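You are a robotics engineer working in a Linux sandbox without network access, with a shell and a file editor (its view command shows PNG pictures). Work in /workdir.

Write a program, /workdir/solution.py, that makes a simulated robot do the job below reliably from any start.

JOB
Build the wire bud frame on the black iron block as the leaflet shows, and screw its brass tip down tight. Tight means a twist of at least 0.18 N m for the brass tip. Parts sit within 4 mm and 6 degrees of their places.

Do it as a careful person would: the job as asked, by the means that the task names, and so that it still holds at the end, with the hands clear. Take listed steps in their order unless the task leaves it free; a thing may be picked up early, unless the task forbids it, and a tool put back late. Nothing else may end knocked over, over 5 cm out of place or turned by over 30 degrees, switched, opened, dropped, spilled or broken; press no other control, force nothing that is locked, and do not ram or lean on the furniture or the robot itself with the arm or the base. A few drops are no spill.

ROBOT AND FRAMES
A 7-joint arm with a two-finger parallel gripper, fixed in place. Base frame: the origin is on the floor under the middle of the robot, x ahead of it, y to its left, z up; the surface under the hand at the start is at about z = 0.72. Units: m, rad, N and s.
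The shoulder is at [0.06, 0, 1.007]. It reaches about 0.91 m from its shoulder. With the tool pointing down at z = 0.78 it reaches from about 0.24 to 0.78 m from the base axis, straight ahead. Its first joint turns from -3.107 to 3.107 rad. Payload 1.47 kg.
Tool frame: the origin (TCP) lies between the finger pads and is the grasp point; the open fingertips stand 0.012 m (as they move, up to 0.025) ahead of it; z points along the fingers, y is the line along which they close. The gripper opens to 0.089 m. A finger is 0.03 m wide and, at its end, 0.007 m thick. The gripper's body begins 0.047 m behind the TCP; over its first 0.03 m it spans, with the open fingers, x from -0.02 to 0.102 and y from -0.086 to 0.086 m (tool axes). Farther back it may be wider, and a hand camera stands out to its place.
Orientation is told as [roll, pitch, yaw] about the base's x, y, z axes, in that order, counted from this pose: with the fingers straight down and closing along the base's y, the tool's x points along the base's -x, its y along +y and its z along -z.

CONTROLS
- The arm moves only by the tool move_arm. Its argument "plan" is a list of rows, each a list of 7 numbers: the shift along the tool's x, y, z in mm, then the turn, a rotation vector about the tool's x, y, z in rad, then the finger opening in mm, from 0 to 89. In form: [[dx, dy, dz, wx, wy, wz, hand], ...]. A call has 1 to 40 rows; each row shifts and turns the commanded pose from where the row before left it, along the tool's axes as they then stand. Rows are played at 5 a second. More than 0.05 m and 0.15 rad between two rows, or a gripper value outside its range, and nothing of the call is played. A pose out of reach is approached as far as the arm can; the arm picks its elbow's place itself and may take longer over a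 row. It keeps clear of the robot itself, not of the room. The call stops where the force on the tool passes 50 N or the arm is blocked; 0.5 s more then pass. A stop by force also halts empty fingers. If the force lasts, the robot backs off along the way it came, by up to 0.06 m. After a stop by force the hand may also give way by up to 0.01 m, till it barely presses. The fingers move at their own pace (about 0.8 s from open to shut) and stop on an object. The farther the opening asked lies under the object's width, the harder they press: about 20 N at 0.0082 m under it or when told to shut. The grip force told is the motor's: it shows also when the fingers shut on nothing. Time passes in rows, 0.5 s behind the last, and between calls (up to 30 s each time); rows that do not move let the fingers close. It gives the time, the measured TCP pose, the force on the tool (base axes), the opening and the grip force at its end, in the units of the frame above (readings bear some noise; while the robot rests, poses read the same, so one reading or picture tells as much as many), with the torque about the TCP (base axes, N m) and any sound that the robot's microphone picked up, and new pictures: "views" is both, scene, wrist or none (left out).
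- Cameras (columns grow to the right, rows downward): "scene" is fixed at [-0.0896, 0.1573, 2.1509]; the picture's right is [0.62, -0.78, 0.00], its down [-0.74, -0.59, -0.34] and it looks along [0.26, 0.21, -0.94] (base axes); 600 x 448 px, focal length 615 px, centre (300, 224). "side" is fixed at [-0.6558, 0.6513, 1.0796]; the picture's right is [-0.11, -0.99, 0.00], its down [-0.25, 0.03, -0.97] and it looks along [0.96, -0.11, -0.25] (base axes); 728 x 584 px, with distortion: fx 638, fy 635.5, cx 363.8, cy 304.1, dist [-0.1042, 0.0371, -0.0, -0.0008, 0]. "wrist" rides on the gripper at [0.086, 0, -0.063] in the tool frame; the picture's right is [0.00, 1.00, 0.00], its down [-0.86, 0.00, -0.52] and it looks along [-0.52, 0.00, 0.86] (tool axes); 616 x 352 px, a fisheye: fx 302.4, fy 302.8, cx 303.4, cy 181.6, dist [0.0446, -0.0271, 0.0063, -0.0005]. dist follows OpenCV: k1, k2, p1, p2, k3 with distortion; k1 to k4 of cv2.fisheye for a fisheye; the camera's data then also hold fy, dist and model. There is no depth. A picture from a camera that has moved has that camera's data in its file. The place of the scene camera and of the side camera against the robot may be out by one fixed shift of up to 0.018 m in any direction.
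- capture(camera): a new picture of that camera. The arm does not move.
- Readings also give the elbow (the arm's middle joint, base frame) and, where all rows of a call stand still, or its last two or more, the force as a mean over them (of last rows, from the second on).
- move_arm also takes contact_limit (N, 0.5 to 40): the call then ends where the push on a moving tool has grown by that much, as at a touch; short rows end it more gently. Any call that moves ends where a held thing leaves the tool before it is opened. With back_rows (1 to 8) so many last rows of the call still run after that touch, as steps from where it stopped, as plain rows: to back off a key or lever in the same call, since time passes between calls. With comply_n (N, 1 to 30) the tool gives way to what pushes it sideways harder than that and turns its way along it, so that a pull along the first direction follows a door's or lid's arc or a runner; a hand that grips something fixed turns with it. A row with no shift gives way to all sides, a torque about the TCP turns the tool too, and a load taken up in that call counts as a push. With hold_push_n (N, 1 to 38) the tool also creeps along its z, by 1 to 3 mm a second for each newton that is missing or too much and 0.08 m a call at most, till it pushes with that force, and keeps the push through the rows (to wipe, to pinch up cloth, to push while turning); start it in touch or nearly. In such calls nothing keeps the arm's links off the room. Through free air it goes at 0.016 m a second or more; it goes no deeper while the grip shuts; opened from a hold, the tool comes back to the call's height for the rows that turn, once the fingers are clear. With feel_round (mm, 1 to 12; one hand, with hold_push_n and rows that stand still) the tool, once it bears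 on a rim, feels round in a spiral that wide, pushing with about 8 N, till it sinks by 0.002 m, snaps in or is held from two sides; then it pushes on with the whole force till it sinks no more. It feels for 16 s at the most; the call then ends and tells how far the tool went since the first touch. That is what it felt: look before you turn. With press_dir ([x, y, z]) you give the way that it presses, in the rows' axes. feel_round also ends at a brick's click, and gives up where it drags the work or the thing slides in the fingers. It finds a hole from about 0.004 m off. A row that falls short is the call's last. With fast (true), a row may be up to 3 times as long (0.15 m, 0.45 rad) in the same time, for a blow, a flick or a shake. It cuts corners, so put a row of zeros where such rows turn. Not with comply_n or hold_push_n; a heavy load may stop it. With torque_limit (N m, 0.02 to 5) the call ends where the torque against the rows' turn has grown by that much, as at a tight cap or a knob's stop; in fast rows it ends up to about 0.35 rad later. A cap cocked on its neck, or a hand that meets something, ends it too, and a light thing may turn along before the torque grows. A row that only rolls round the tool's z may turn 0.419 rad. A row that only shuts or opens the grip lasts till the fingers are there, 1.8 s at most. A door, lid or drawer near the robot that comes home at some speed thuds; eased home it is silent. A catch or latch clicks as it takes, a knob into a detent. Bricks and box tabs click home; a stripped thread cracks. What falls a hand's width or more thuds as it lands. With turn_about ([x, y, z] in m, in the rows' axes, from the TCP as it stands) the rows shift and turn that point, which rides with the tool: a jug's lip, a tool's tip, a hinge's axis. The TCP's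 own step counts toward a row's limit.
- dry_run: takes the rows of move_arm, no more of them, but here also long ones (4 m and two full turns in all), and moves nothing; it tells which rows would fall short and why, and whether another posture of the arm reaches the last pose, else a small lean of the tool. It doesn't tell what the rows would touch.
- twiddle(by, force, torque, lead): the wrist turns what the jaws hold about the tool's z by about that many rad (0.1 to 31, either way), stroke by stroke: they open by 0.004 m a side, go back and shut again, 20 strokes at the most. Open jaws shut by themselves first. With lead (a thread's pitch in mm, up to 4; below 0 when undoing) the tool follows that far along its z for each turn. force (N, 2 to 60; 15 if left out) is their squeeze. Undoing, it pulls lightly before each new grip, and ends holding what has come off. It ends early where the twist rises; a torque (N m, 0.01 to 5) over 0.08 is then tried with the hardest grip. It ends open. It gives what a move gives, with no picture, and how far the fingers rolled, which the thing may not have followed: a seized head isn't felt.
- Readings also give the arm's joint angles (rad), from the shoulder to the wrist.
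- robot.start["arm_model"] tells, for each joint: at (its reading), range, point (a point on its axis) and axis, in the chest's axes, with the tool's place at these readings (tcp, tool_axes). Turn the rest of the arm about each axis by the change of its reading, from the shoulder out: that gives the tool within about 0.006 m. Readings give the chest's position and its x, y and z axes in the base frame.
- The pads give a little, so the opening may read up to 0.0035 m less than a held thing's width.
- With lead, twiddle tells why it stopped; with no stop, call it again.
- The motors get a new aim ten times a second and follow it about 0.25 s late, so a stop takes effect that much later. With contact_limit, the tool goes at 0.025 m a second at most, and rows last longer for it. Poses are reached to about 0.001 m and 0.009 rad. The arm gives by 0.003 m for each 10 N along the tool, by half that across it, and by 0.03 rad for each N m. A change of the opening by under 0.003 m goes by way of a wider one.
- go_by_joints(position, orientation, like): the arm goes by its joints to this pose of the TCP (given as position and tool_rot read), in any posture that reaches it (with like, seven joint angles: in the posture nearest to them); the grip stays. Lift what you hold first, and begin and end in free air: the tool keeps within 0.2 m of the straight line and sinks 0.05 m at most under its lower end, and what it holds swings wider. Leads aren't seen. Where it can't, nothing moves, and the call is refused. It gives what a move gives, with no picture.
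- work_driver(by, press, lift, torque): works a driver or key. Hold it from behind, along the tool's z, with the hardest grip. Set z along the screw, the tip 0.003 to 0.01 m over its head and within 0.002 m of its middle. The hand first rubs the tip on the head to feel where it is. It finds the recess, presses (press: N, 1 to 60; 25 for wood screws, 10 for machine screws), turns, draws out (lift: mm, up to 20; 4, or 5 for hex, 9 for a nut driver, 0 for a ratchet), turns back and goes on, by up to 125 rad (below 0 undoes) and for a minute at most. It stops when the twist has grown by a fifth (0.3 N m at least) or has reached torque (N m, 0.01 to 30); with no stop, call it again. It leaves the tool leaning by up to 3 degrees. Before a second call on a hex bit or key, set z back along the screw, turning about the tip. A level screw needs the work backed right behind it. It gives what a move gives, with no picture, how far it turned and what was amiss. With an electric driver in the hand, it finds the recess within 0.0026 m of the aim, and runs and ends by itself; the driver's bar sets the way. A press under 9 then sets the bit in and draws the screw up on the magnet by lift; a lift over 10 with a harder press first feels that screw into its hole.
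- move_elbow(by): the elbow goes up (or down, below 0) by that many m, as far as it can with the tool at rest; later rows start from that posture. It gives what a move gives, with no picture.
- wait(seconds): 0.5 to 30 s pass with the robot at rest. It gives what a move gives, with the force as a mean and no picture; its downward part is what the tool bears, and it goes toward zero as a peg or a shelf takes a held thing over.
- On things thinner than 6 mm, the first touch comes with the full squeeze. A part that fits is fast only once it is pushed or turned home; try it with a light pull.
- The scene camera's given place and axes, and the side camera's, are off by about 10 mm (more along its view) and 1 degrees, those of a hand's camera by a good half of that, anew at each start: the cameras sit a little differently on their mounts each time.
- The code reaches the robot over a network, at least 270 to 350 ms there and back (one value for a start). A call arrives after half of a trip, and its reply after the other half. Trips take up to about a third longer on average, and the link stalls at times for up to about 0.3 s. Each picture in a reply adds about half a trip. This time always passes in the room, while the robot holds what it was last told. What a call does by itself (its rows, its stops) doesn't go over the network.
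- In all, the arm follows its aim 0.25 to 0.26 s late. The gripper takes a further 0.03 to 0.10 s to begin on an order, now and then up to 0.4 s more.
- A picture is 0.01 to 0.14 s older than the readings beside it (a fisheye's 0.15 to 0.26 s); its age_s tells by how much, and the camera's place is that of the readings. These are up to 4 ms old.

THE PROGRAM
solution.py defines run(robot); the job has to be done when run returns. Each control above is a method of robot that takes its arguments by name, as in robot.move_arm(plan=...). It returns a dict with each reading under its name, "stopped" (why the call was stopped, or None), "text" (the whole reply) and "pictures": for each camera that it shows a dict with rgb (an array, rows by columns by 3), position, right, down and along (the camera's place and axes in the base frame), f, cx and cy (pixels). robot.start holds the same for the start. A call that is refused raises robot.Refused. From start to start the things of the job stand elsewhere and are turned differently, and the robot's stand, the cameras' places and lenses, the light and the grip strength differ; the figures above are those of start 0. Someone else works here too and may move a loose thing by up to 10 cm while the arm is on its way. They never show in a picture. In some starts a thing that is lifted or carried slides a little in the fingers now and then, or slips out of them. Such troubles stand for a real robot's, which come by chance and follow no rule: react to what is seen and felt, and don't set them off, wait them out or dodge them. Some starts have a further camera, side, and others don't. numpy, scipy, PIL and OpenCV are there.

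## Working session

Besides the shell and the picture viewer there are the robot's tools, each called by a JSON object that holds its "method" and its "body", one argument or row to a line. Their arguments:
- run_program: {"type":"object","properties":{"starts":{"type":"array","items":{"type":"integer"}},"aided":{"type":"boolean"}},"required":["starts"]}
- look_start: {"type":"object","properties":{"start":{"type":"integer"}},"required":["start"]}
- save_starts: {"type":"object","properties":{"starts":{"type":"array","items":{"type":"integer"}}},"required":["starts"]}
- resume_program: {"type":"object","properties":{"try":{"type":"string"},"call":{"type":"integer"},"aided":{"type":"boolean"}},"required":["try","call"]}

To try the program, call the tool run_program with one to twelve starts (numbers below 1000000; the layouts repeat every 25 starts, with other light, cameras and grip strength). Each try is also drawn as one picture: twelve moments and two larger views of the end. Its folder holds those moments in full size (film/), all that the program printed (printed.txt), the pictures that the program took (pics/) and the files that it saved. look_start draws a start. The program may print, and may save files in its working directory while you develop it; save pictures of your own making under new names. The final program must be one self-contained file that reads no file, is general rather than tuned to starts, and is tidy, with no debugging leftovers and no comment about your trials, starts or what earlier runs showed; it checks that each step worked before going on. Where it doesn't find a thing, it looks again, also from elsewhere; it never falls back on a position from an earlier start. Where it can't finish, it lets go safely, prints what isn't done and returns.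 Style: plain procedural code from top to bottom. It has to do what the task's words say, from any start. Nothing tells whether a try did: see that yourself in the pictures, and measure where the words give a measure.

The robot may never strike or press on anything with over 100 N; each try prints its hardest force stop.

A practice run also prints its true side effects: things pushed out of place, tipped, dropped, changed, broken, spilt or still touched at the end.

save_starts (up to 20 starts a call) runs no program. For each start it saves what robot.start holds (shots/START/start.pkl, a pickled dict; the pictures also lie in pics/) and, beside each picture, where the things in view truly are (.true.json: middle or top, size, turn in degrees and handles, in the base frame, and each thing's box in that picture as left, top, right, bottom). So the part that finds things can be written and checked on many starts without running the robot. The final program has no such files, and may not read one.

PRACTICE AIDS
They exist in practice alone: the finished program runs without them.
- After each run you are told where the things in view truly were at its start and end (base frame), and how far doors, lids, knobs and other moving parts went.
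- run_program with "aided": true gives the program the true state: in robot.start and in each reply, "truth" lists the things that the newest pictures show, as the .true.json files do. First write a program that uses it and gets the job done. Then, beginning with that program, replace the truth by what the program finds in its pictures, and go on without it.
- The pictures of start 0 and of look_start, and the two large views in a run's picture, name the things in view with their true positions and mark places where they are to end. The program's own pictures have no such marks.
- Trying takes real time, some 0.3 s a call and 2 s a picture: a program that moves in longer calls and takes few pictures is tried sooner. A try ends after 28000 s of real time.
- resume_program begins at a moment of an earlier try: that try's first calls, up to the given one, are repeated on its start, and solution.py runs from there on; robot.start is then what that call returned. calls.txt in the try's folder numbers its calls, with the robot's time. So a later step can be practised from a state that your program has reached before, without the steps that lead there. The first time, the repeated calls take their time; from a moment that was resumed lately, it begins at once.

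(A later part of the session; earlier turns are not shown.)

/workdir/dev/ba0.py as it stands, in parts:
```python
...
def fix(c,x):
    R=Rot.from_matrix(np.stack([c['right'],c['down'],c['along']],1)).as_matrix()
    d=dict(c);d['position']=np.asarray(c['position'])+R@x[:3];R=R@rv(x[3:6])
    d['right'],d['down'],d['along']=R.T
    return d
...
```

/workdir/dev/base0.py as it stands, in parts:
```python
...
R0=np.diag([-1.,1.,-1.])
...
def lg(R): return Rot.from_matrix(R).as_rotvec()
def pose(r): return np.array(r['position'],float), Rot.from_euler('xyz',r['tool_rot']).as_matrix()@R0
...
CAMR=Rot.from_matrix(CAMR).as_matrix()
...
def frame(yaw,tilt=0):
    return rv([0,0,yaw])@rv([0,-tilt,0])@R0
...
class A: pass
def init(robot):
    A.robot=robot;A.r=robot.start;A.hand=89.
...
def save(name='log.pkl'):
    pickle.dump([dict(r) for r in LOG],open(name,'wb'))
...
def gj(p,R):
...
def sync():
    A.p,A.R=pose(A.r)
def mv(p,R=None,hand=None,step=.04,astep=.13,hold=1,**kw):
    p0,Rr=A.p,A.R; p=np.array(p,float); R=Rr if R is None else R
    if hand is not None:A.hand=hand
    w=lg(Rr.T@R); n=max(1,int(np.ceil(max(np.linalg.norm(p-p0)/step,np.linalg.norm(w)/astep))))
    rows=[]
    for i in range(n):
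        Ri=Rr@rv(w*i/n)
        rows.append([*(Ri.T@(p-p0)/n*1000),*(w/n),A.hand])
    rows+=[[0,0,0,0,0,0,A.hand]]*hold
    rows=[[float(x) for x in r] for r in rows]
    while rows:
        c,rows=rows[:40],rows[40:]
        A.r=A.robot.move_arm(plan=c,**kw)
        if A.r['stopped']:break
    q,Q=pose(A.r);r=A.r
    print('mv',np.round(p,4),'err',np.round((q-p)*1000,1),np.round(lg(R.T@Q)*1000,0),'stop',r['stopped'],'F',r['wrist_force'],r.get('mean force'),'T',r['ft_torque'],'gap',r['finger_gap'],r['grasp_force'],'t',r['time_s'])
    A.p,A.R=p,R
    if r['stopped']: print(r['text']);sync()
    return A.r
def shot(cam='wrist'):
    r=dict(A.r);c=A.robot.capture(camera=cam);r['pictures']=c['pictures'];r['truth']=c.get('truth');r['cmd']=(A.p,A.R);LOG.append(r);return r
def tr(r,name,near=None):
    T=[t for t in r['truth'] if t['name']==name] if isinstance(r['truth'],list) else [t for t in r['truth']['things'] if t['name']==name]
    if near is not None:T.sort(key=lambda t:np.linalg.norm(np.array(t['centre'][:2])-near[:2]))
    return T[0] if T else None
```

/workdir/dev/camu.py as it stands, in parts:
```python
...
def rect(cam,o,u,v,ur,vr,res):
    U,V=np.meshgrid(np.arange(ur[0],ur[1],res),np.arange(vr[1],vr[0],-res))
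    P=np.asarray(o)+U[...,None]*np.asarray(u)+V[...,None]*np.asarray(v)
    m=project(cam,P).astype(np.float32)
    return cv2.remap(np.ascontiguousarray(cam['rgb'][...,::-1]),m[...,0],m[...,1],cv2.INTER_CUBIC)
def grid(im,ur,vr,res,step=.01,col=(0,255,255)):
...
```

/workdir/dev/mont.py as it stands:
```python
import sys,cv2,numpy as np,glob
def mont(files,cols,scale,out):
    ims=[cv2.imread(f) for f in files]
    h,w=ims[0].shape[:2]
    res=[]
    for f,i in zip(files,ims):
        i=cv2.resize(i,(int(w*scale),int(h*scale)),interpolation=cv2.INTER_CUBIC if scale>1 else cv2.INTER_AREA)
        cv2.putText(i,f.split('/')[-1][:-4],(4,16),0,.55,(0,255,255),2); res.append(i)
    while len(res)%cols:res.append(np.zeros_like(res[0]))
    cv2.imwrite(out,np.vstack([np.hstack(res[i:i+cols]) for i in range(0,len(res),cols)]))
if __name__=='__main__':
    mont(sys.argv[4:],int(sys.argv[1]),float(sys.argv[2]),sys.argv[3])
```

```bash
cd /workdir; python3 - <<'E'
import sys;sys.path.insert(0,'dev')
from ba0 import *
D=pickle.load(open('runs/006_start4/D.pkl','rb'))
p0=np.array([.45,0,1.05]);Ra=frame(np.pi-.6);c=np.zeros(6)
for row,p,r,q in D[::1]:
    c+=row;R=Rot.from_euler('xyz',r).as_matrix()@R0
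    print(np.round(c*[1,1,1,1e3,1e3,1e3],2),np.round(Ra.T@(p-p0)*1000,1),np.round((p-p0)*1000,1),np.round(lg(Ra.T@R)*1000))
LL=[r for r in pickle.load(open(f'runs/006_start4/log.pkl','rb')) if 'wrist' in r['pictures']]
x=np.load('he4.npy')
x[:6]=np.array([0.082,-6.195,-5.715,-11.665,-1.064,6.346])/1000
ims=[]
for r in LL[2:6]:
    ur=(-.015,.11);vr=(.72,.99)
    ims.append(grid(rect(fix(r['pictures']['wrist'],x),[.5925,.0195,0],[0,1,0],[0,0,1],ur,vr,.00027),ur,vr,.00027))
cv2.imwrite('v/a.png',np.hstack(ims))
E
```

```text
[0.15 0.   0.   0.   0.   0.  ] [-0.3  0.3  0. ] [-0.4 -0.1  0. ] [-2.  2.  3.]
[0.3 0.  0.  0.  0.  0. ] [-0.3  0.3  0. ] [-0.4 -0.1  0. ] [-2.  2.  3.]
[0.45 0.   0.   0.   0.   0.  ] [-0.3  0.3  0. ] [-0.4 -0.1  0. ] [-2.  2.  3.]
[0.6 0.  0.  0.  0.  0. ] [ 0.7 -0.2  0.1] [ 0.7 -0.2 -0.1] [-2.  2.  3.]
[0.75 0.   0.   0.   0.   0.  ] [ 0.7 -0.2  0.2] [ 0.7 -0.2 -0.2] [-2.  2.  3.]
[0.9 0.  0.  0.  0.  0. ] [ 0.7 -0.2  0.2] [ 0.7 -0.2 -0.2] [-2.  2.  3.]
[1.05 0.   0.   0.   0.   0.  ] [ 0.7 -0.2  0.2] [ 0.7 -0.2 -0.2] [-2.  2.  3.]
[1.2 0.  0.  0.  0.  0. ] [ 0.7 -0.2  0.2] [ 0.7 -0.2 -0.2] [-2.  2.  3.]
[1.35 0.   0.   0.   0.   0.  ] [ 0.7 -0.2  0.2] [ 0.7 -0.2 -0.2] [-2.  2.  3.]
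[1.5 0.  0.  0.  0.  0. ] [ 0.7 -0.2  0.2] [ 0.7 -0.2 -0.2] [-2.  2.  3.]
[1.65 0.   0.   0.   0.   0.  ] [ 0.7 -0.2  0.2] [ 0.7 -0.2 -0.2] [-2.  2.  3.]
[1.8 0.  0.  0.  0.  0. ] [ 1.4 -0.6 -0.1] [ 1.5 -0.3  0.1] [-2.  2.  3.]
[1.95 0.   0.   0.   0.   0.  ] [ 1.4 -0.6 -0.2] [ 1.5 -0.3  0.2] [-2.  2.  3.]
[2.1 0.  0.  0.  0.  0. ] [ 1.4 -0.6 -0.1] [ 1.5 -0.3  0.1] [-2.  2.  3.]
[2.25 0.   0.   0.   0.   0.  ] [2.1 0.5 0. ] [ 1.5 -1.6  0. ] [-2.  2.  3.]
[2.4 0.  0.  0.  0.  0. ] [ 2.1  0.4 -0.1] [ 1.5 -1.5  0.1] [-2.  2.  3.]
[2.55 0.   0.   0.   0.   0.  ] [2.1 0.4 0. ] [ 1.5 -1.5  0. ] [-2.  2.  3.]
[2.7 0.  0.  0.  0.  0. ] [ 2.1  0.4 -0.1] [ 1.5 -1.5  0.1] [-2.  2.  3.]
[2.85 0.   0.   0.   0.   0.  ] [ 2.1  0.4 -0.1] [ 1.5 -1.5  0.1] [-2.  2.  3.]
[3. 0. 0. 0. 0. 0.] [ 2.1  0.4 -0.1] [ 1.5 -1.5  0.1] [-2.  2.  3.]
[3.15 0.   0.   0.   0.   0.  ] [ 2.1  0.4 -0.1] [ 1.5 -1.5  0.1] [-2.  2.  3.]
[3.3 0.  0.  0.  0.  0. ] [ 2.1  0.4 -0.1] [ 1.5 -1.5  0.1] [-2.  2.  3.]
[3.45 0.   0.   0.   0.   0.  ] [ 2.1  0.4 -0.1] [ 1.5 -1.5  0.1] [-2.  2.  3.]
[3.6 0.  0.  0.  0.  0. ] [ 2.1  0.4 -0.1] [ 1.5 -1.5  0.1] [-2.  2.  3.]
[3.75 0.   0.   0.   0.   0.  ] [ 2.1  0.4 -0.1] [ 1.5 -1.5  0.1] [-2.  2.  3.]
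[3.6 0.  0.  0.  0.  0. ] [ 2.1  0.4 -0.1] [ 1.5 -1.5  0.1] [-2.  2.  3.]
[3.45 0.   0.   0.   0.   0.  ] [ 2.8  0.  -0.1] [ 2.3 -1.6  0.1] [-2.  2.  3.]
[3.3 0.  0.  0.  0.  0. ] [ 2.7  0.1 -0.2] [ 2.2 -1.6  0.2] [-2.  2.  3.]
[3.15 0.   0.   0.   0.   0.  ] [ 2.1  0.5 -0.1] [ 1.5 -1.6  0.1] [-2.  2.  3.]
[3. 0. 0. 0. 0. 0.] [ 2.1  0.5 -0.1] [ 1.5 -1.6  0.1] [-2.  2.  3.]
[2.85 0.   0.   0.   0.   0.  ] [ 2.1  0.5 -0.1] [ 1.5 -1.6  0.1] [-2.  2.  3.]
[2.7 0.  0.  0.  0.  0. ] [ 2.1  0.5 -0.1] [ 1.5 -1.6  0.1] [-2.  2.  3.]
[2.55 0.   0.   0.   0.   0.  ] [ 2.1  0.5 -0.1] [ 1.5 -1.6  0.1] [-2.  2.  3.]
[2.4 0.  0.  0.  0.  0. ] [ 2.2  0.6 -0.1] [ 1.5 -1.7  0.1] [-2.  2.  3.]
[2.25 0.   0.   0.   0.   0.  ] [ 2.1  0.5 -0.1] [ 1.5 -1.6  0.1] [-2.  2.  3.]
[2.1 0.  0.  0.  0.  0. ] [ 1.6 -0.5  0. ] [ 1.6 -0.5  0. ] [-2.  2.  3.]
[1.95 0.   0.   0.   0.   0.  ] [ 1.7 -0.4  0. ] [ 1.6 -0.6  0. ] [-2.  2.  3.]
[1.8 0.  0.  0.  0.  0. ] [ 1.7 -0.4  0. ] [ 1.6 -0.6  0. ] [-2.  2.  3.]
[1.65 0.   0.   0.   0.   0.  ] [ 0.6  0.  -0.3] [ 0.5 -0.4  0.3] [-2.  2.  3.]
[1.5 0.  0.  0.  0.  0. ] [ 0.7 -0.  -0.2] [ 0.6 -0.4  0.2] [-2.  2.  3.]
[1.5 0.  0.  1.  0.  0. ] [ 0.7 -0.  -0.2] [ 0.6 -0.4  0.2] [-2.  2.  3.]
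[1.5 0.  0.  2.  0.  0. ] [ 0.7 -0.  -0.2] [ 0.6 -0.4  0.2] [-2.  2.  3.]
[1.5 0.  0.  3.  0.  0. ] [ 0.7 -0.  -0.2] [ 0.6 -0.4  0.2] [-2.  2.  3.]
[1.5 0.  0.  4.  0.  0. ] [ 0.7 -0.  -0.2] [ 0.6 -0.4  0.2] [-2.  2.  3.]
[1.5 0.  0.  5.  0.  0. ] [ 0.8  0.1 -0.2] [ 0.6 -0.5  0.2] [ 7. -2.  3.]
[1.5 0.  0.  6.  0.  0. ] [ 0.8  0.2 -0.2] [ 0.6 -0.6  0.2] [ 7. -2.  3.]
[1.5 0.  0.  7.  0.  0. ] [ 0.8  0.1 -0.2] [ 0.6 -0.5  0.2] [ 7. -2.  3.]
[1.5 0.  0.  8.  0.  0. ] [ 0.8  0.1 -0.2] [ 0.6 -0.5  0.2] [ 7. -2.  3.]
[1.5 0.  0.  9.  0.  0. ] [ 0.8  0.1 -0.2] [ 0.6 -0.5  0.2] [ 7. -2.  3.]
[ 1.5  0.   0.  10.   0.   0. ] [ 0.8  0.1 -0.2] [ 0.6 -0.5  0.2] [ 7. -2.  3.]
[ 1.5  0.   0.  11.   0.   0. ] [ 0.8  0.2 -0.2] [ 0.6 -0.6  0.2] [ 7. -2.  3.]
[ 1.5  0.   0.  12.   0.   0. ] [ 0.8  0.2 -0.2] [ 0.6 -0.6  0.2] [ 7. -2.  3.]
[ 1.5  0.   0.  13.   0.   0. ] [1.  0.4 0.5] [ 0.6 -0.9 -0.5] [14.  0.  3.]
[ 1.5  0.   0.  14.   0.   0. ] [ 0.6 -0.3  0.1] [ 0.7 -0.1 -0.1] [14.  0.  3.]
[ 1.5  0.   0.  15.   0.   0. ] [ 0.6 -0.2  0.2] [ 0.6 -0.2 -0.2] [14.  0.  3.]
[ 1.5  0.   0.  16.   0.   0. ] [ 0.6 -0.2  0.2] [ 0.6 -0.2 -0.2] [14.  0.  3.]
[ 1.5  0.   0.  17.   0.   0. ] [ 0.6 -0.2  0.2] [ 0.6 -0.2 -0.2] [14.  0.  3.]
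[ 1.5  0.   0.  18.   0.   0. ] [ 0.6 -0.2  0.2] [ 0.6 -0.2 -0.2] [14.  0.  3.]
[ 1.5  0.   0.  19.   0.   0. ] [ 0.6 -0.2  0.2] [ 0.6 -0.2 -0.2] [14.  0.  3.]
[ 1.5  0.   0.  20.   0.   0. ] [1.1 0.1 0. ] [ 0.8 -0.7  0. ] [21. -6.  1.]
[ 1.5  0.   0.  21.   0.   0. ] [ 1.1  0.2 -0.1] [ 0.8 -0.8  0.1] [21. -4.  3.]
[ 1.5  0.   0.  22.   0.   0. ] [1.1 0.2 0. ] [ 0.8 -0.8  0. ] [21. -4.  3.]
[ 1.5  0.   0.  23.   0.   0. ] [ 1.1  0.2 -0.1] [ 0.8 -0.8  0.1] [21. -4.  3.]
[ 1.5  0.   0.  24.   0.   0. ] [1.1 0.2 0. ] [ 0.8 -0.8  0. ] [21. -4.  3.]
[ 1.5  0.   0.  25.   0.   0. ] [1.1 0.2 0.1] [ 0.8 -0.8 -0.1] [26.  4.  2.]
[ 1.5  0.   0.  24.   0.   0. ] [1.  0.3 0. ] [ 0.7 -0.8  0. ] [26.  4.  2.]
[ 1.5  0.   0.  23.   0.   0. ] [1.  0.3 0. ] [ 0.7 -0.8  0. ] [26.  4.  2.]
[ 1.5  0.   0.  22.   0.   0. ] [1.  0.3 0. ] [ 0.7 -0.8  0. ] [26.  4.  2.]
[ 1.5  0.   0.  21.   0.   0. ] [1.  0.3 0. ] [ 0.7 -0.8  0. ] [26.  4.  2.]
[ 1.5  0.   0.  20.   0.   0. ] [1.  0.3 0. ] [ 0.7 -0.8  0. ] [26.  4.  2.]
[ 1.5  0.   0.  19.   0.   0. ] [1.  0.3 0. ] [ 0.7 -0.8  0. ] [26.  4.  2.]
[ 1.5  0.   0.  18.   0.   0. ] [ 1.1  0.2 -0.1] [ 0.8 -0.8  0.1] [21. -3.  3.]
[ 1.5  0.   0.  17.   0.   0. ] [1.1 0.2 0. ] [ 0.8 -0.8  0. ] [21. -5.  3.]
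[ 1.5  0.   0.  16.   0.   0. ] [ 1.1  0.1 -0.1] [ 0.9 -0.7  0.1] [14.  0.  3.]
[ 1.5  0.   0.  15.   0.   0. ] [1.1 0.1 0. ] [ 0.8 -0.7  0. ] [14.  0.  3.]
[ 1.5  0.   0.  14.   0.   0. ] [1.1 0.1 0. ] [ 0.8 -0.7  0. ] [14.  0.  3.]
[ 1.5  0.   0.  13.   0.   0. ] [1.1 0.1 0. ] [ 0.9 -0.7  0. ] [14.  0.  3.]
[ 1.5  0.   0.  12.   0.   0. ] [1.1 0.1 0. ] [ 0.9 -0.7  0. ] [14.  0.  3.]
[ 1.5  0.   0.  11.   0.   0. ] [1.1 0.1 0. ] [ 0.8 -0.7  0. ] [14.  0.  3.]
[ 1.5  0.   0.  10.   0.   0. ] [1.1 0.1 0. ] [ 0.9 -0.7  0. ] [14.  0.  3.]
[ 1.5  0.   0.  10.   0.   2. ] [1.1 0.1 0. ] [ 0.8 -0.7  0. ] [14.  0.  3.]
[ 1.5  0.   0.  10.   0.   4. ] [1.1 0.1 0. ] [ 0.9 -0.7  0. ] [14.  0.  3.]
[ 1.5  0.   0.  10.   0.   6. ] [1.1 0.1 0. ] [ 0.8 -0.7  0. ] [14.  0.  3.]
[ 1.5  0.   0.  10.   0.   8. ] [1.1 0.1 0. ] [ 0.9 -0.7  0. ] [14.  0. 11.]
[ 1.5  0.   0.  10.   0.  10. ] [ 1.1  0.1 -0.1] [ 0.9 -0.7  0.1] [14.  0. 11.]
[ 1.5  0.   0.  10.   0.  12. ] [1.1 0.1 0. ] [ 0.9 -0.7  0. ] [14.  0. 11.]
[ 1.5  0.   0.  10.   0.  14. ] [1.1 0.1 0. ] [ 0.9 -0.7  0. ] [14.  0. 11.]
[ 1.5  0.   0.  10.   0.  16. ] [ 1.1  0.1 -0.1] [ 0.9 -0.7  0.1] [14.  0. 11.]
[ 1.5  0.   0.  10.   0.  18. ] [1.1 0.1 0. ] [ 0.9 -0.7  0. ] [14.  0. 20.]
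[ 1.5  0.   0.  10.   0.  20. ] [ 1.1  0.1 -0.1] [ 0.9 -0.7  0.1] [14.  0. 20.]
[ 1.5  0.   0.  10.   0.  22. ] [1.1 0.1 0. ] [ 0.9 -0.7  0. ] [14.  0. 20.]
[ 1.5  0.   0.  10.   0.  24. ] [ 1.1  0.1 -0.1] [ 0.8 -0.7  0.1] [14.  0. 20.]
[ 1.5  0.   0.  10.   0.  26. ] [1.1 0.1 0. ] [ 0.9 -0.7  0. ] [14.  0. 29.]
[ 1.5  0.   0.  10.   0.  28. ] [ 1.1  0.1 -0.1] [ 0.8 -0.7  0.1] [14.  0. 29.]
[ 1.5  0.   0.  10.   0.  30. ] [1.1 0.1 0. ] [ 0.8 -0.7  0. ] [14.  0. 29.]
[ 1.5  0.   5.  10.   0.  30. ] [1.  0.2 5.4] [ 0.7 -0.7 -5.4] [14.  0. 29.]
[ 1.5  0.  10.  10.   0.  30. ] [ 1.1 -0.  10.2] [  0.9  -0.6 -10.2] [14.  0. 29.]
[ 1.5  0.  15.  10.   0.  30. ] [ 1.3 -0.2 15.4] [  1.2  -0.6 -15.4] [14.  0. 29.]
[ 1.5  0.  20.  10.   0.  30. ] [ 1.2 -0.1 19.9] [  1.1  -0.6 -19.9] [14.  0. 29.]
[ 1.5  0.  25.  10.   0.  30. ] [ 1.3 -0.2 25.7] [  1.2  -0.6 -25.7] [14.  0. 29.]
[ 1.5  0.  30.  10.   0.  30. ] [ 1.2 -0.2 29.9] [  1.1  -0.5 -29.9] [14.  0. 29.]
[ 1.5  0.  35.  10.   0.  30. ] [ 1.6 -0.2 34.4] [  1.4  -0.7 -34.4] [14.  0. 29.]
[ 1.5  0.  40.  10.   0.  30. ] [ 0.7  0.1 39.8] [  0.5  -0.5 -39.8] [14. -2. 29.]
[ 1.5  0.  45.  10.   0.  30. ] [ 1.2 -0.2 44.9] [  1.1  -0.5 -44.9] [14.  0. 29.]
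[ 1.5  0.  50.  10.   0.  30. ] [ 0.8  0.2 50.1] [  0.6  -0.6 -50.1] [14. -2. 29.]
```

View /workdir/v/a.png

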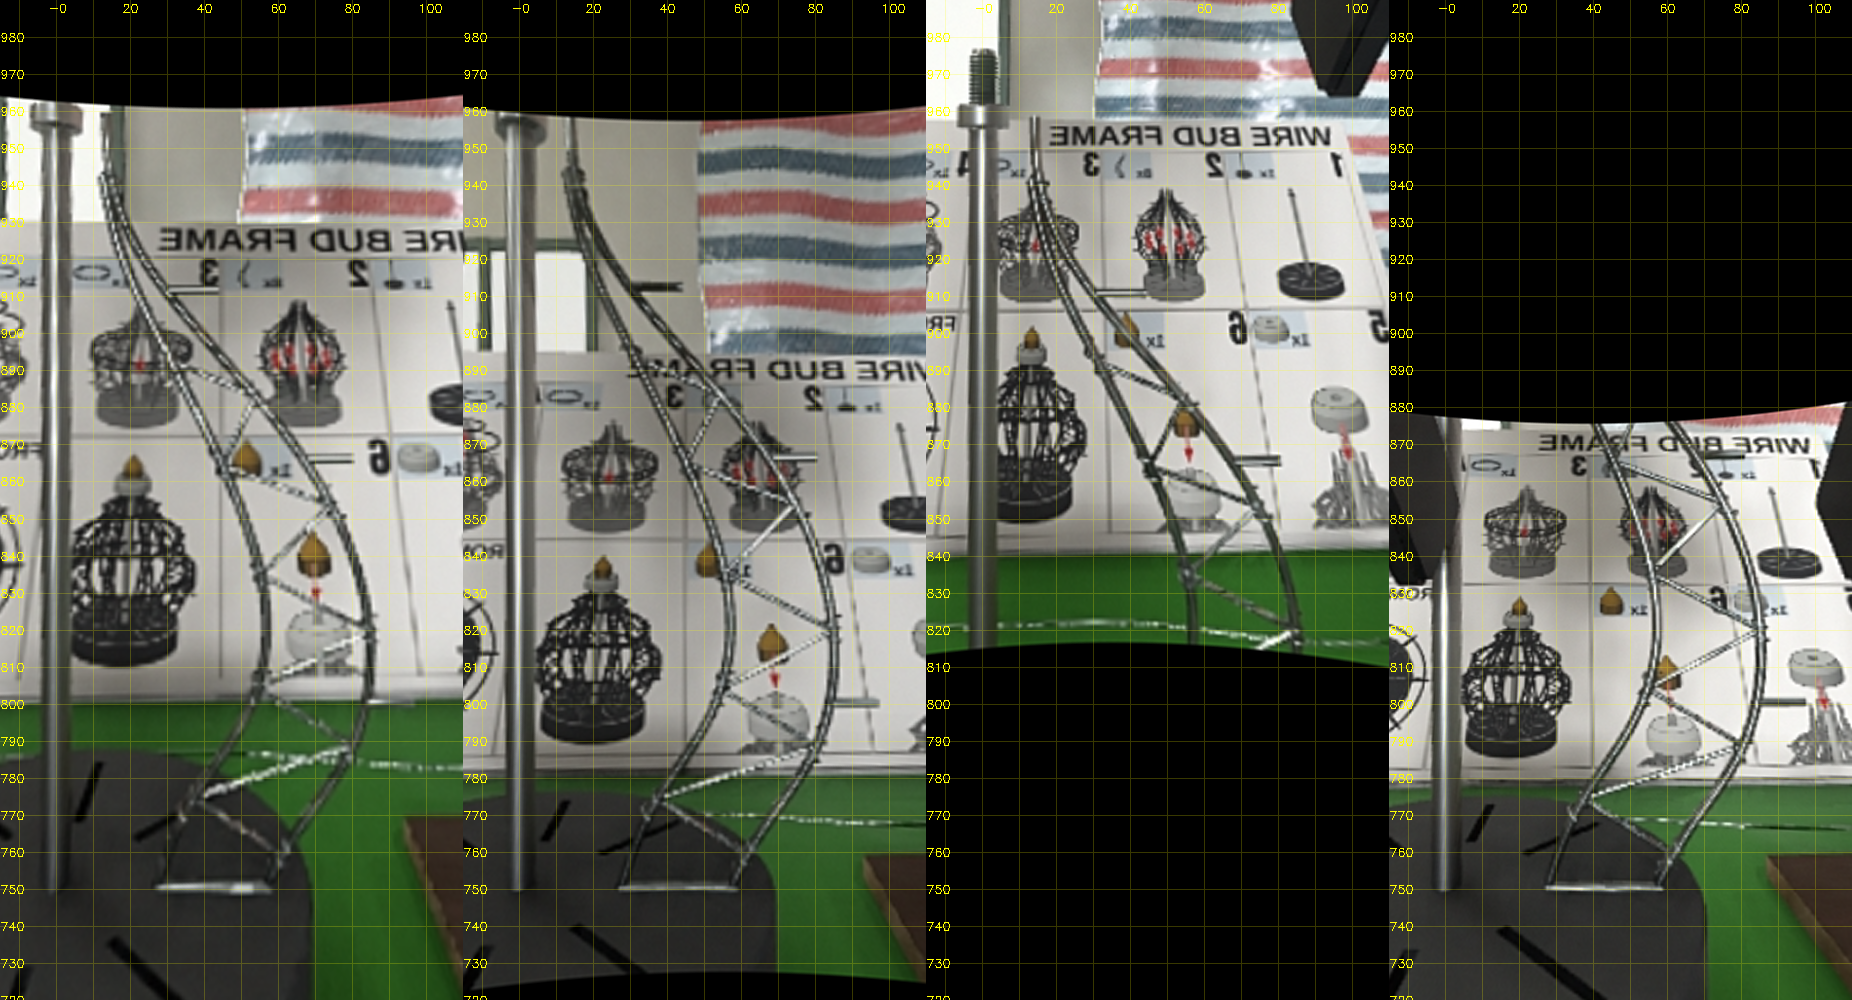

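```bash
cd /workdir; cat > dev/e5.py <<'E'
def run(robot):
    init(robot)
    sc=robot.start['pictures']['side'];c=np.array(sc['position']);al=np.array(sc['along']);print(c,al)
    p=c+al*.45;p[2]=1.0
    d=p[:2]-[.06,0];n=np.linalg.norm(d)
    if n>.6:p[:2]=[.06,0]+d/n*.6
    if n<.35:p[:2]=[.06,0]+d/n*.35
    yaw=np.arctan2(*(c-p)[1::-1])
    gj(p,frame(yaw));sync()
    for y in (0,np.pi/2):
        if y: gj(p,frame(yaw+y));sync()
        for h in (89,50,24,0):
            mv(A.p,hand=h,hold=5);shot('side')
            if not y: shot()
    A.hand=89
    gj([.5,-.35,1.05],frame(np.pi-.7));sync()
    mv([.54,-.35,.88],frame(np.pi-.7));shot()
    mv([.55,-.50,.86],frame(np.pi-.7));shot()
    mv([.57,-.52,.78],frame(np.pi-.7));shot()
    mv([.47,-.52,.80],frame(np.pi-.7));shot()
    mv([.46,-.53,.79],frame(np.pi-.7));shot()
    mv([.45,-.52,.86],frame(np.pi-.7));
    mv([.44,-.515,.78],frame(np.pi-.7,.5));shot()
    mv([.44,-.515,.9],frame(np.pi-.7,0))
    save()
E
cat dev/base0.py dev/e5.py > solution.py
```

```text
(no output)
```

{"method": "run_program", "body": {
  "starts": [4],
  "aided": true
}}

```text
start 4: the program ran to its end; ended at 59 s after 37 calls; force stops 0; side effects: none; picture: runs/007_start4/film.png
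truly, at the start (base frame, m): iron block middle [0.594, 0.02, 0.848], turned -90.0 degrees; wire rib middle [0.551, 0.169, 0.846], turned -2.0 degrees; wire rib middle [0.553, 0.211, 0.846], turned -2.0 degrees; wire rib middle [0.554, 0.253, 0.846], turned -2.0 degrees; wire rib middle [0.556, 0.295, 0.846], turned -2.0 degrees; wire rib middle [0.563, -0.11, 0.846], turned -1.0 degrees; wire rib middle [0.563, -0.152, 0.846], turned -1.0 degrees; wire rib middle [0.562, -0.194, 0.846], turned -1.0 degrees; wire rib middle [0.561, -0.236, 0.846], turned -1.0 degrees; woven wire band middle [0.568, 0.412, 0.74], turned -92.0 degrees; large twisted hoop middle [0.567, -0.352, 0.744], turned -91.0 degrees; small twisted hoop middle [0.568, 0.412, 0.744], turned -92.0 degrees; crown cup middle [0.58, -0.528, 0.731], turned -71.0 degrees; brass tip middle [0.46, -0.533, 0.738], turned 49.0 degrees; long piece of binding wire middle [0.709, 0.145, 0.721]; parts board middle [0.565, 0.322, 0.733], turned -92.0 degrees
truly, at the end (base frame, m): iron block middle [0.594, 0.02, 0.848], turned -90.0 degrees; wire rib middle [0.551, 0.169, 0.846], turned -2.0 degrees; wire rib middle [0.553, 0.211, 0.846], turned -2.0 degrees; wire rib middle [0.554, 0.253, 0.846], turned -2.0 degrees; wire rib middle [0.556, 0.295, 0.846], turned -2.0 degrees; wire rib middle [0.563, -0.11, 0.846], turned -1.0 degrees; wire rib middle [0.563, -0.152, 0.846], turned -1.0 degrees; wire rib middle [0.562, -0.194, 0.846], turned -1.0 degrees; wire rib middle [0.561, -0.236, 0.846], turned -1.0 degrees; woven wire band middle [0.568, 0.412, 0.74], turned -92.0 degrees; large twisted hoop middle [0.567, -0.352, 0.744], turned -91.0 degrees; small twisted hoop middle [0.568, 0.412, 0.744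], turned -92.0 degrees; crown cup middle [0.58, -0.528, 0.731], turned -71.0 degrees; brass tip middle [0.46, -0.533, 0.738], turned 49.0 degrees; parts board middle [0.568, -0.272, 0.733], turned -91.0 degrees; wire S-hook middle [0.75, -0.34, 0.722], turned 75.0 degrees
 [-9.  2. -0.] stop None F [1.1, 0.8, 0.6] [0.03, 0.04, 0.12] T [-0.02, 0.02, -0.01] gap 0.0498 0.2 t 10.3
mv [ 0.2799 -0.5084  0.9994] err [0.  0.2 0.3] [-9.  2. -0.] stop None F [0.7, 0.0, -0.2] [0.0, -0.12, -0.08] T [0.01, -0.02, 0.01] gap 0.0239 0.2 t 13.8
mv [ 0.2799 -0.5084  0.9994] err [0.  0.2 0.3] [-9.  2. -0.] stop None F [0.2, 0.2, -0.4] [0.06, 0.0, -0.23] T [-0.02, 0.01, -0.01] gap 0.0005 22.6 t 17.3
ik [-1.16  0.27 -0.    1.61  0.    1.27  2.54] 0.00025441121983831185
gj err [ 0.  -0.5  0.4] [ 0.002  -0.     -0.0034] None [-1.115, 0.267, -0.054, 1.609, 0.014, 1.265, 2.531] 24.9
mv [ 0.2797 -0.5089  1.0004] err [-0.1  0.  -0.1] [0. 0. 0.] stop None F [0.3, 0.7, -0.4] [0.01, -0.14, -0.16] T [0.02, 0.01, -0.03] gap 0.0888 0.0 t 27.8
mv [ 0.2797 -0.5089  1.0004] err [-0.1  0.  -0.1] [0. 0. 0.] stop None F [0.0, -0.4, -0.4] [0.01, 0.2, 0.05] T [-0.02, -0.02, 0.03] gap 0.0502 0.1 t 30.8
mv [ 0.2797 -0.5089  1.0004] err [-0.1  0.  -0.1] [0. 0. 0.] stop None F [-0.2, -0.8, 0.4] [0.15, 0.08, -0.28] T [0.0, 0.0, 0.01] gap 0.024 0.0 t 33.7
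mv [ 0.2797 -0.5089  1.0004] err [-0.1  0.  -0.1] [0. 0. 0.] stop None F [0.5, 0.9, -0.5] [-0.17, -0.03, -0.03] T [0.0, 0.01, 0.0] gap 0.0002 22.8 t 36.6
ik [-0.67  0.3  -0.    1.42  0.    1.42  0.03] 2.8074909276259027e-06
gj err [ 0.1 -0.2  0. ] [-0.002   0.003   0.0016] None [-0.703, 0.295, 0.04, 1.428, -0.014, 1.415, 0.038] 41.4
mv [ 0.54 -0.35  0.88] err [-0.2  0.4 -1.7] [ 2. -7.  1.] stop None F [-0.2, 0.3, 0.0] None T [0.05, -0.03, -0.01] gap 0.0888 0.0 t 43.5
mv [ 0.55 -0.5   0.86] err [-0.4  1.  -1.5] [ 3. -2. -1.] stop None F [-0.2, -0.1, -1.1] None T [0.01, 0.01, -0.01] gap 0.0888 0.1 t 46.1
mv [ 0.57 -0.52  0.78] err [-2.3  1.9 -1.5] [2. 5. 1.] stop None F [-0.2, 0.3, -0.4] None T [-0.01, 0.0, 0.01] gap 0.0888 0.0 t 48.8
mv [ 0.47 -0.52  0.8 ] err [-0.6  0.6 -0.4] [ 2.  2. -1.] stop None F [0.8, -0.4, -0.2] None T [-0.01, -0.01, -0.01] gap 0.0888 0.1 t 50.9
mv [ 0.46 -0.53  0.79] err [ 0.2  0.6 -1. ] [ 2. -0. -1.] stop None F [0.2, 0.1, 1.0] None T [-0.02, -0.04, -0.01] gap 0.0888 0.1 t 52.6
mv [ 0.45 -0.52  0.86] err [ 0.4  0.3 -0.4] [ 2.  2. -1.] stop None F [-0.2, 1.0, -0.8] None T [-0.02, 0.0, -0.01] gap 0.0888 0.0 t 54.6
mv [ 0.44  -0.515  0.78 ] err [ 4.  -1.4 29. ] [  1. 186.  -2.] stop None F [0.0, 0.1, 0.4] None T [-0.04, 0.01, -0.01] gap 0.0888 0.0 t 56.1
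mv [ 0.44  -0.515  0.9  ] err [-14.2  13.3  28.5] [ -1. 189.  -3.] stop None F [1.1, 0.7, -0.1] None T [-0.01, 0.02, 0.0] gap 0.0888 0.0 t 58.6
```

```bash
cd /workdir; head -3 runs/007_start4/printed.txt | cut -c1-200; python3 - <<'E'
import sys;sys.path.insert(0,'dev')
from ba0 import *
LL=pickle.load(open(f'runs/007_start4/log.pkl','rb'))
print(LL[-1]['text'])
S=[r for r in LL if 'side' in r['pictures']]
ims=[]
for i in (0,2,3,4,7):
    r=S[i];p,R=pose(r);c=r['pictures']['side']
    ur=(-.11,.11) if i<4 else (-.07,.15);vr=(-.04,.2)
    ims.append(grid(rect(c,p,R[:,1] if i<4 else R[:,0],-R[:,2],ur,vr,.00037),ur,vr,.00037))
ims=[i[:648,:594] for i in ims]+[ims[0][:648,:594]*0]
cv2.imwrite('v/a.png',np.vstack([np.hstack(ims[:3]),np.hstack(ims[3:6])]))
E
python3 dev/mont.py 2 1.5 v/b.png $(ls runs/007_start4/pics/*wrist.png | tail -6)
```

```text
[ 0.0594 -0.8555  1.1818] [ 0.4895  0.7714 -0.4067]
ik [-1.16  0.27  0.    1.61  0.    1.27 -2.17] 0.00021682087690658218
gj err [ 0.2 -0.  -0.6] [ 0.005  -0.002  -0.0032] None [-1.15, 0.269, -0.012, 1.606, -0.002, 1.269, -2.169] 4.4
time_s: 56.1
position: [0.444, -0.5164, 0.809]
tool_rot: [-0.002, -0.314, 2.444]
wrist_force: [0.0, 0.1, 0.4]
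ft_torque: [-0.04, 0.01, -0.01]
finger_gap: 0.0888
grasp_force: 0.0
joint angles: [-0.909, 1.267, 0.014, 0.463, -0.075, 1.721, -0.204]
elbow: [0.2398, -0.2337, 1.0426]
out of reach, approached as far as the arm can: row 3 (row 3: the arm is stretched; short by 0.01 m and 0.07 rad)
joints allow a turn about the tool's z of: [3.316, -2.967]
chest position: [-0.0002, -0.0, 1.007]
chest axes: [[1.0, 0.0, 0.0], [0.0, 1.0, 0.0001], [0.0, -0.0001, 1.0]]
```

View /workdir/v/a.png

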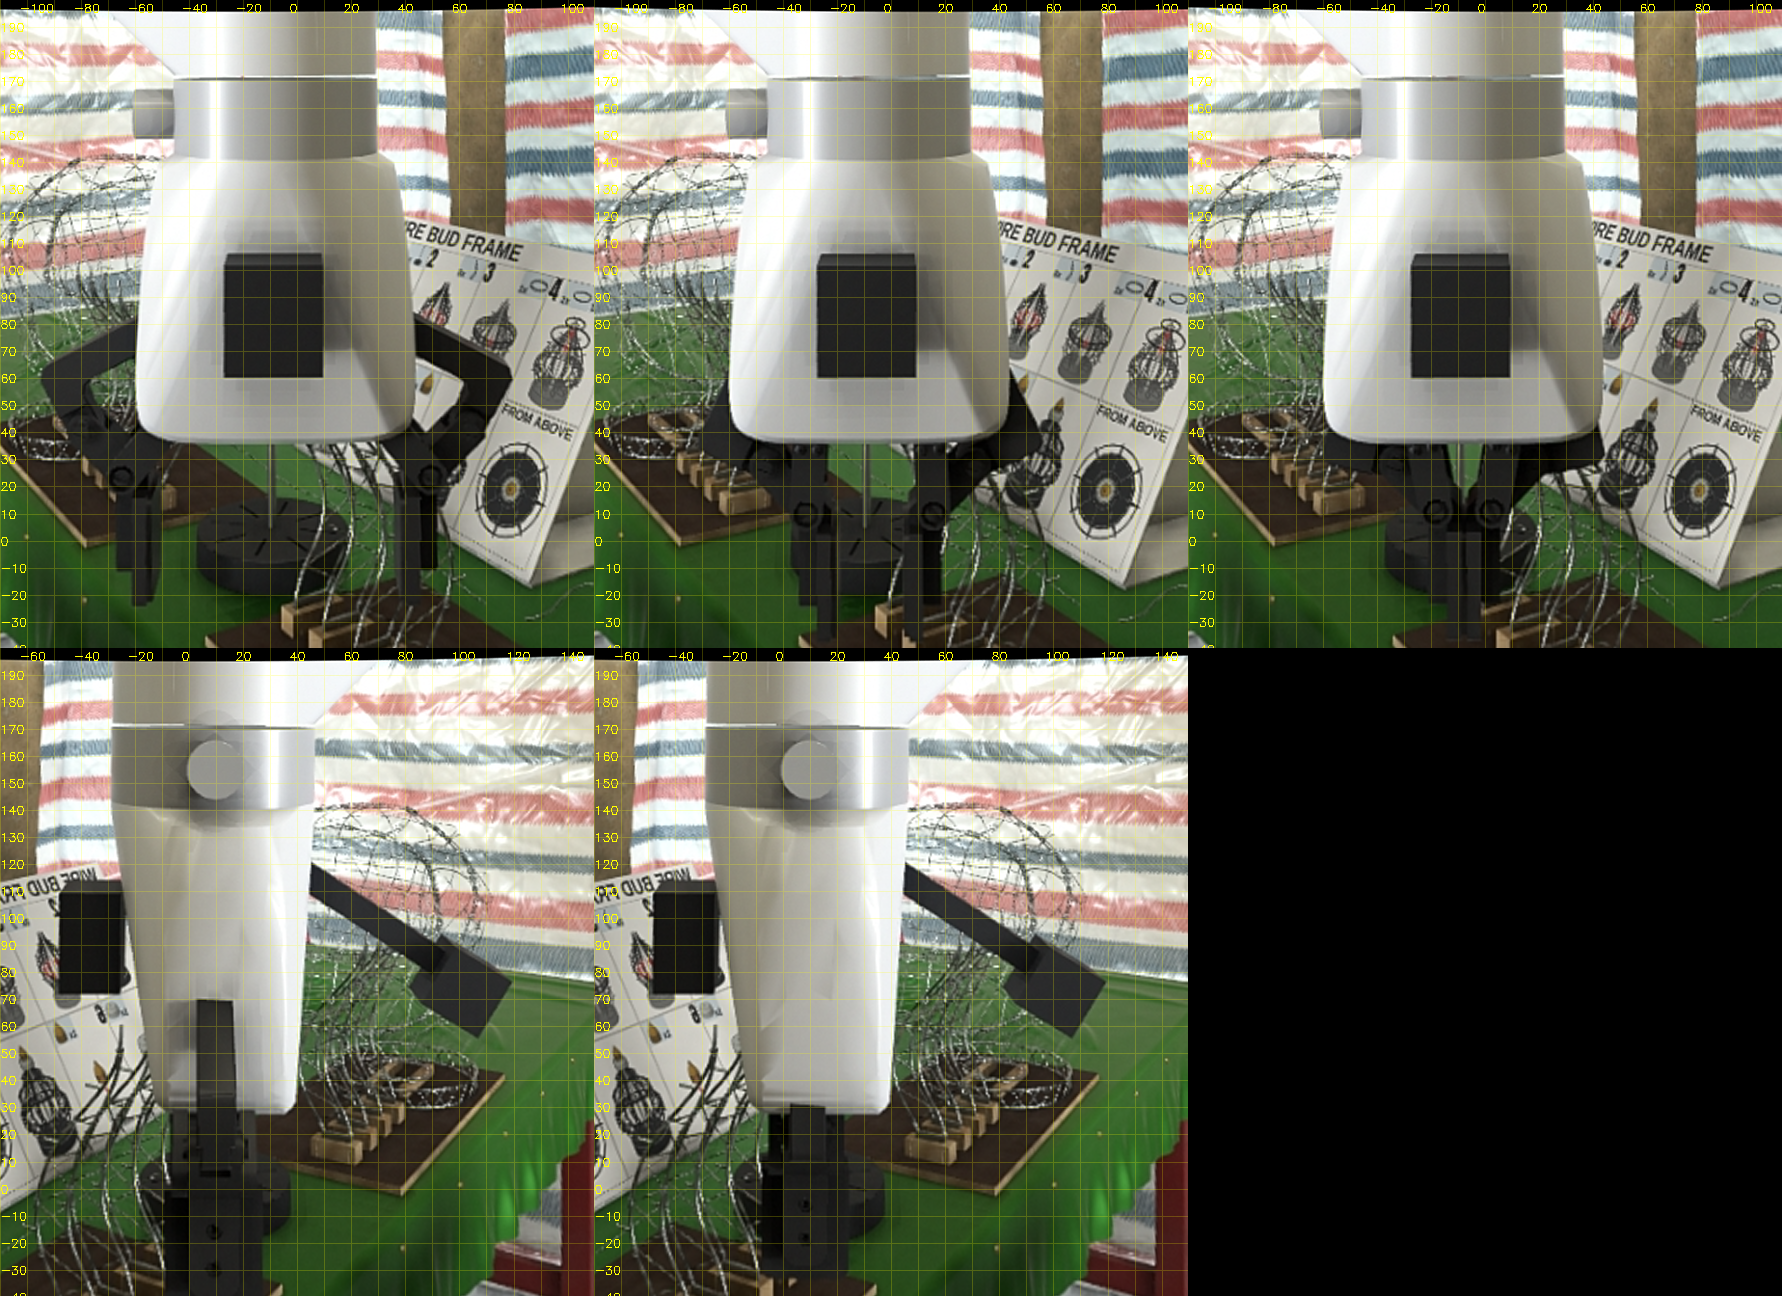

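View /workdir/v/b.png

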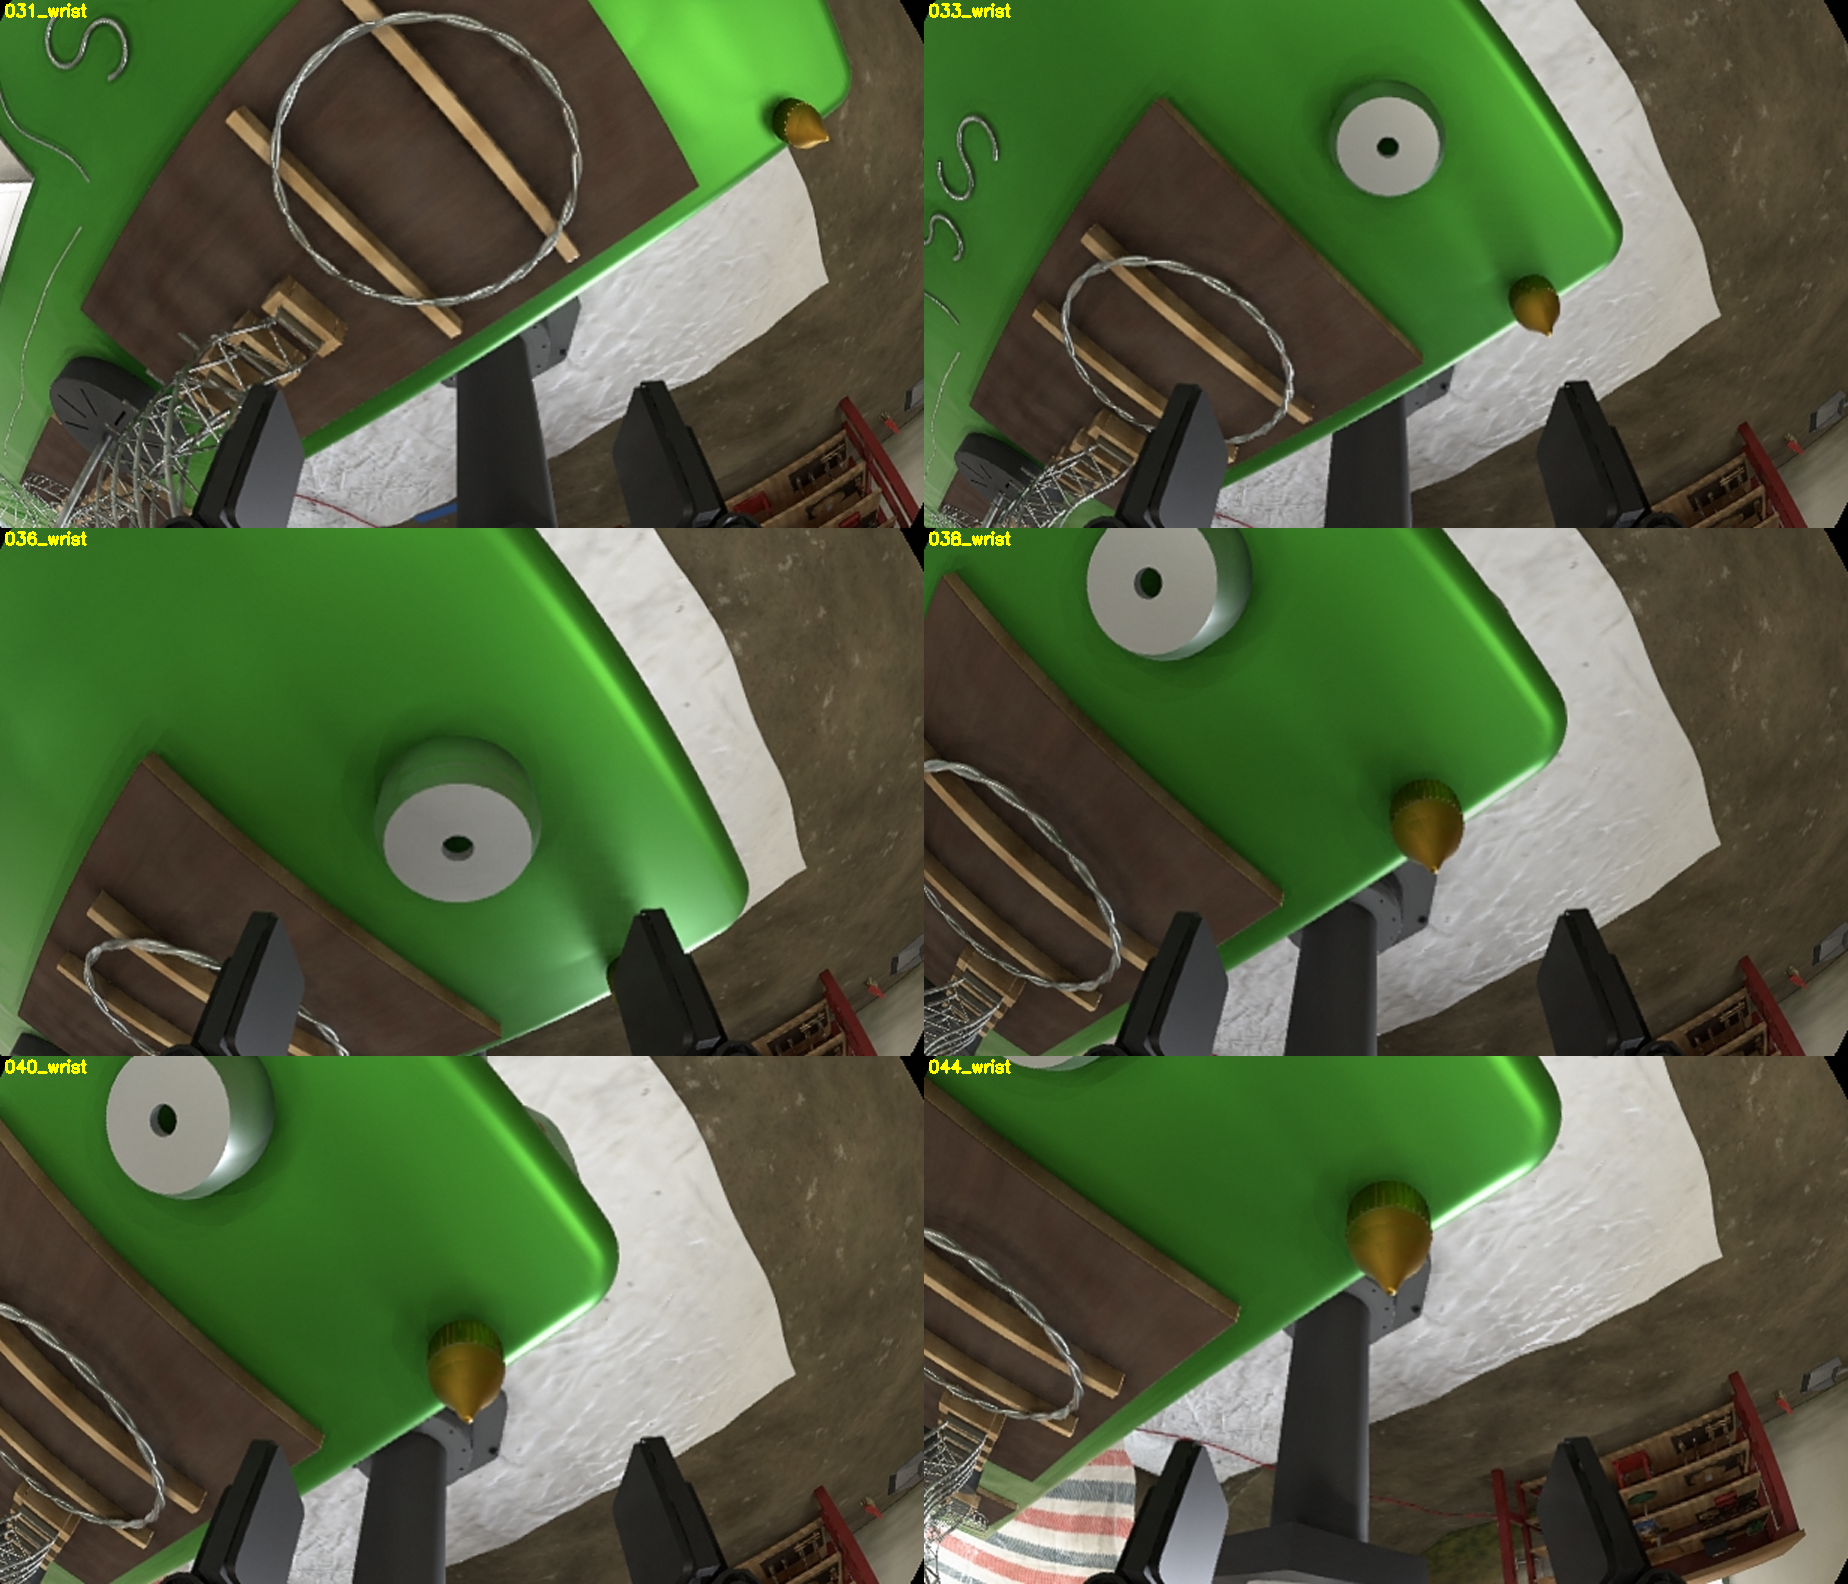

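```bash
cd /workdir; cat > dev/e6.py <<'E'
def campose(c):
    Rc=Rot.from_matrix(np.stack([c['right'],c['down'],c['along']],1)).as_matrix()@CAMR.T
    return c['position']-Rc@[.0862,-.0001,-.0628],Rc
def run(robot):
    init(robot)
    b=np.array([.5944,.020,.75])
    a=np.radians(-2);e=np.array([np.cos(a),np.sin(a),0])
    g=np.array([.551,.169,.92])-e*.012
    gj(g+[0,0,.1],frame(np.pi+a));A.p,A.R=g+[0,0,.1],frame(np.pi+a)
    mv(g+[0,0,.07],hand=24,hold=2)
    mv(g,step=.02,hold=2)
    mv(g,hand=0,hold=5);p,R=pose(A.r)
    foot=R.T@(np.array([g[0],g[1],.729])-p);foot[1]=0;print(foot)
    mv(g+[0,0,.045],step=.01,hold=2);r=shot();print(tr(r,'wire rib',g))
    e=np.array([0,1,0]);n=np.array([-1,0,0])
    mv(b+e*.09+[0,0,.215],frame(np.pi*1.5),hold=2)
    for du,dv in ((0,0),(0,.6),(0,-.6),(0,1.2),(0,-1.2),(0,1.8),(0,-1.8),(0,2.5),(0,-2.5),(1,0),(-1,0),(2,0),(-2,0),(3,0),(-3,0),(0,0)):
        t=b+e*(.043+du/1000)+n*dv/1000
        mv(t+[0,0,.195],step=.02,hold=1)
        p,R=pose(A.r);f=p+R@foot-b
        r=mv(t+[0,0,.182],step=.003,contact_limit=4)
        p,R=pose(A.r);f2=p+R@foot-b
        print('TEST',du,dv,'foot',np.round([f@e*1000-43,f@n*1000,f[2]*1000],1),np.round([f2@e*1000-43,f2@n*1000,f2[2]*1000],1),r['wrist_force'],r['ft_torque'])
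        mv([A.p[0],A.p[1],.945],step=.01)
    r=shot();print(tr(r,'wire rib',b))
    save()
E
sed -i "s/if r\['stopped'\]: print(r\['text'\]);sync()/if r['stopped']:\n        d=p-p0;A.p=p0+d*np.clip((q-p0)@d\/max(d@d,1e-12),0,1)\n    if 'out of reach' in r['text']: print(r['text']);sync()/" dev/base0.py
cat dev/base0.py dev/e6.py > solution.py
```

```text
(no output)
```

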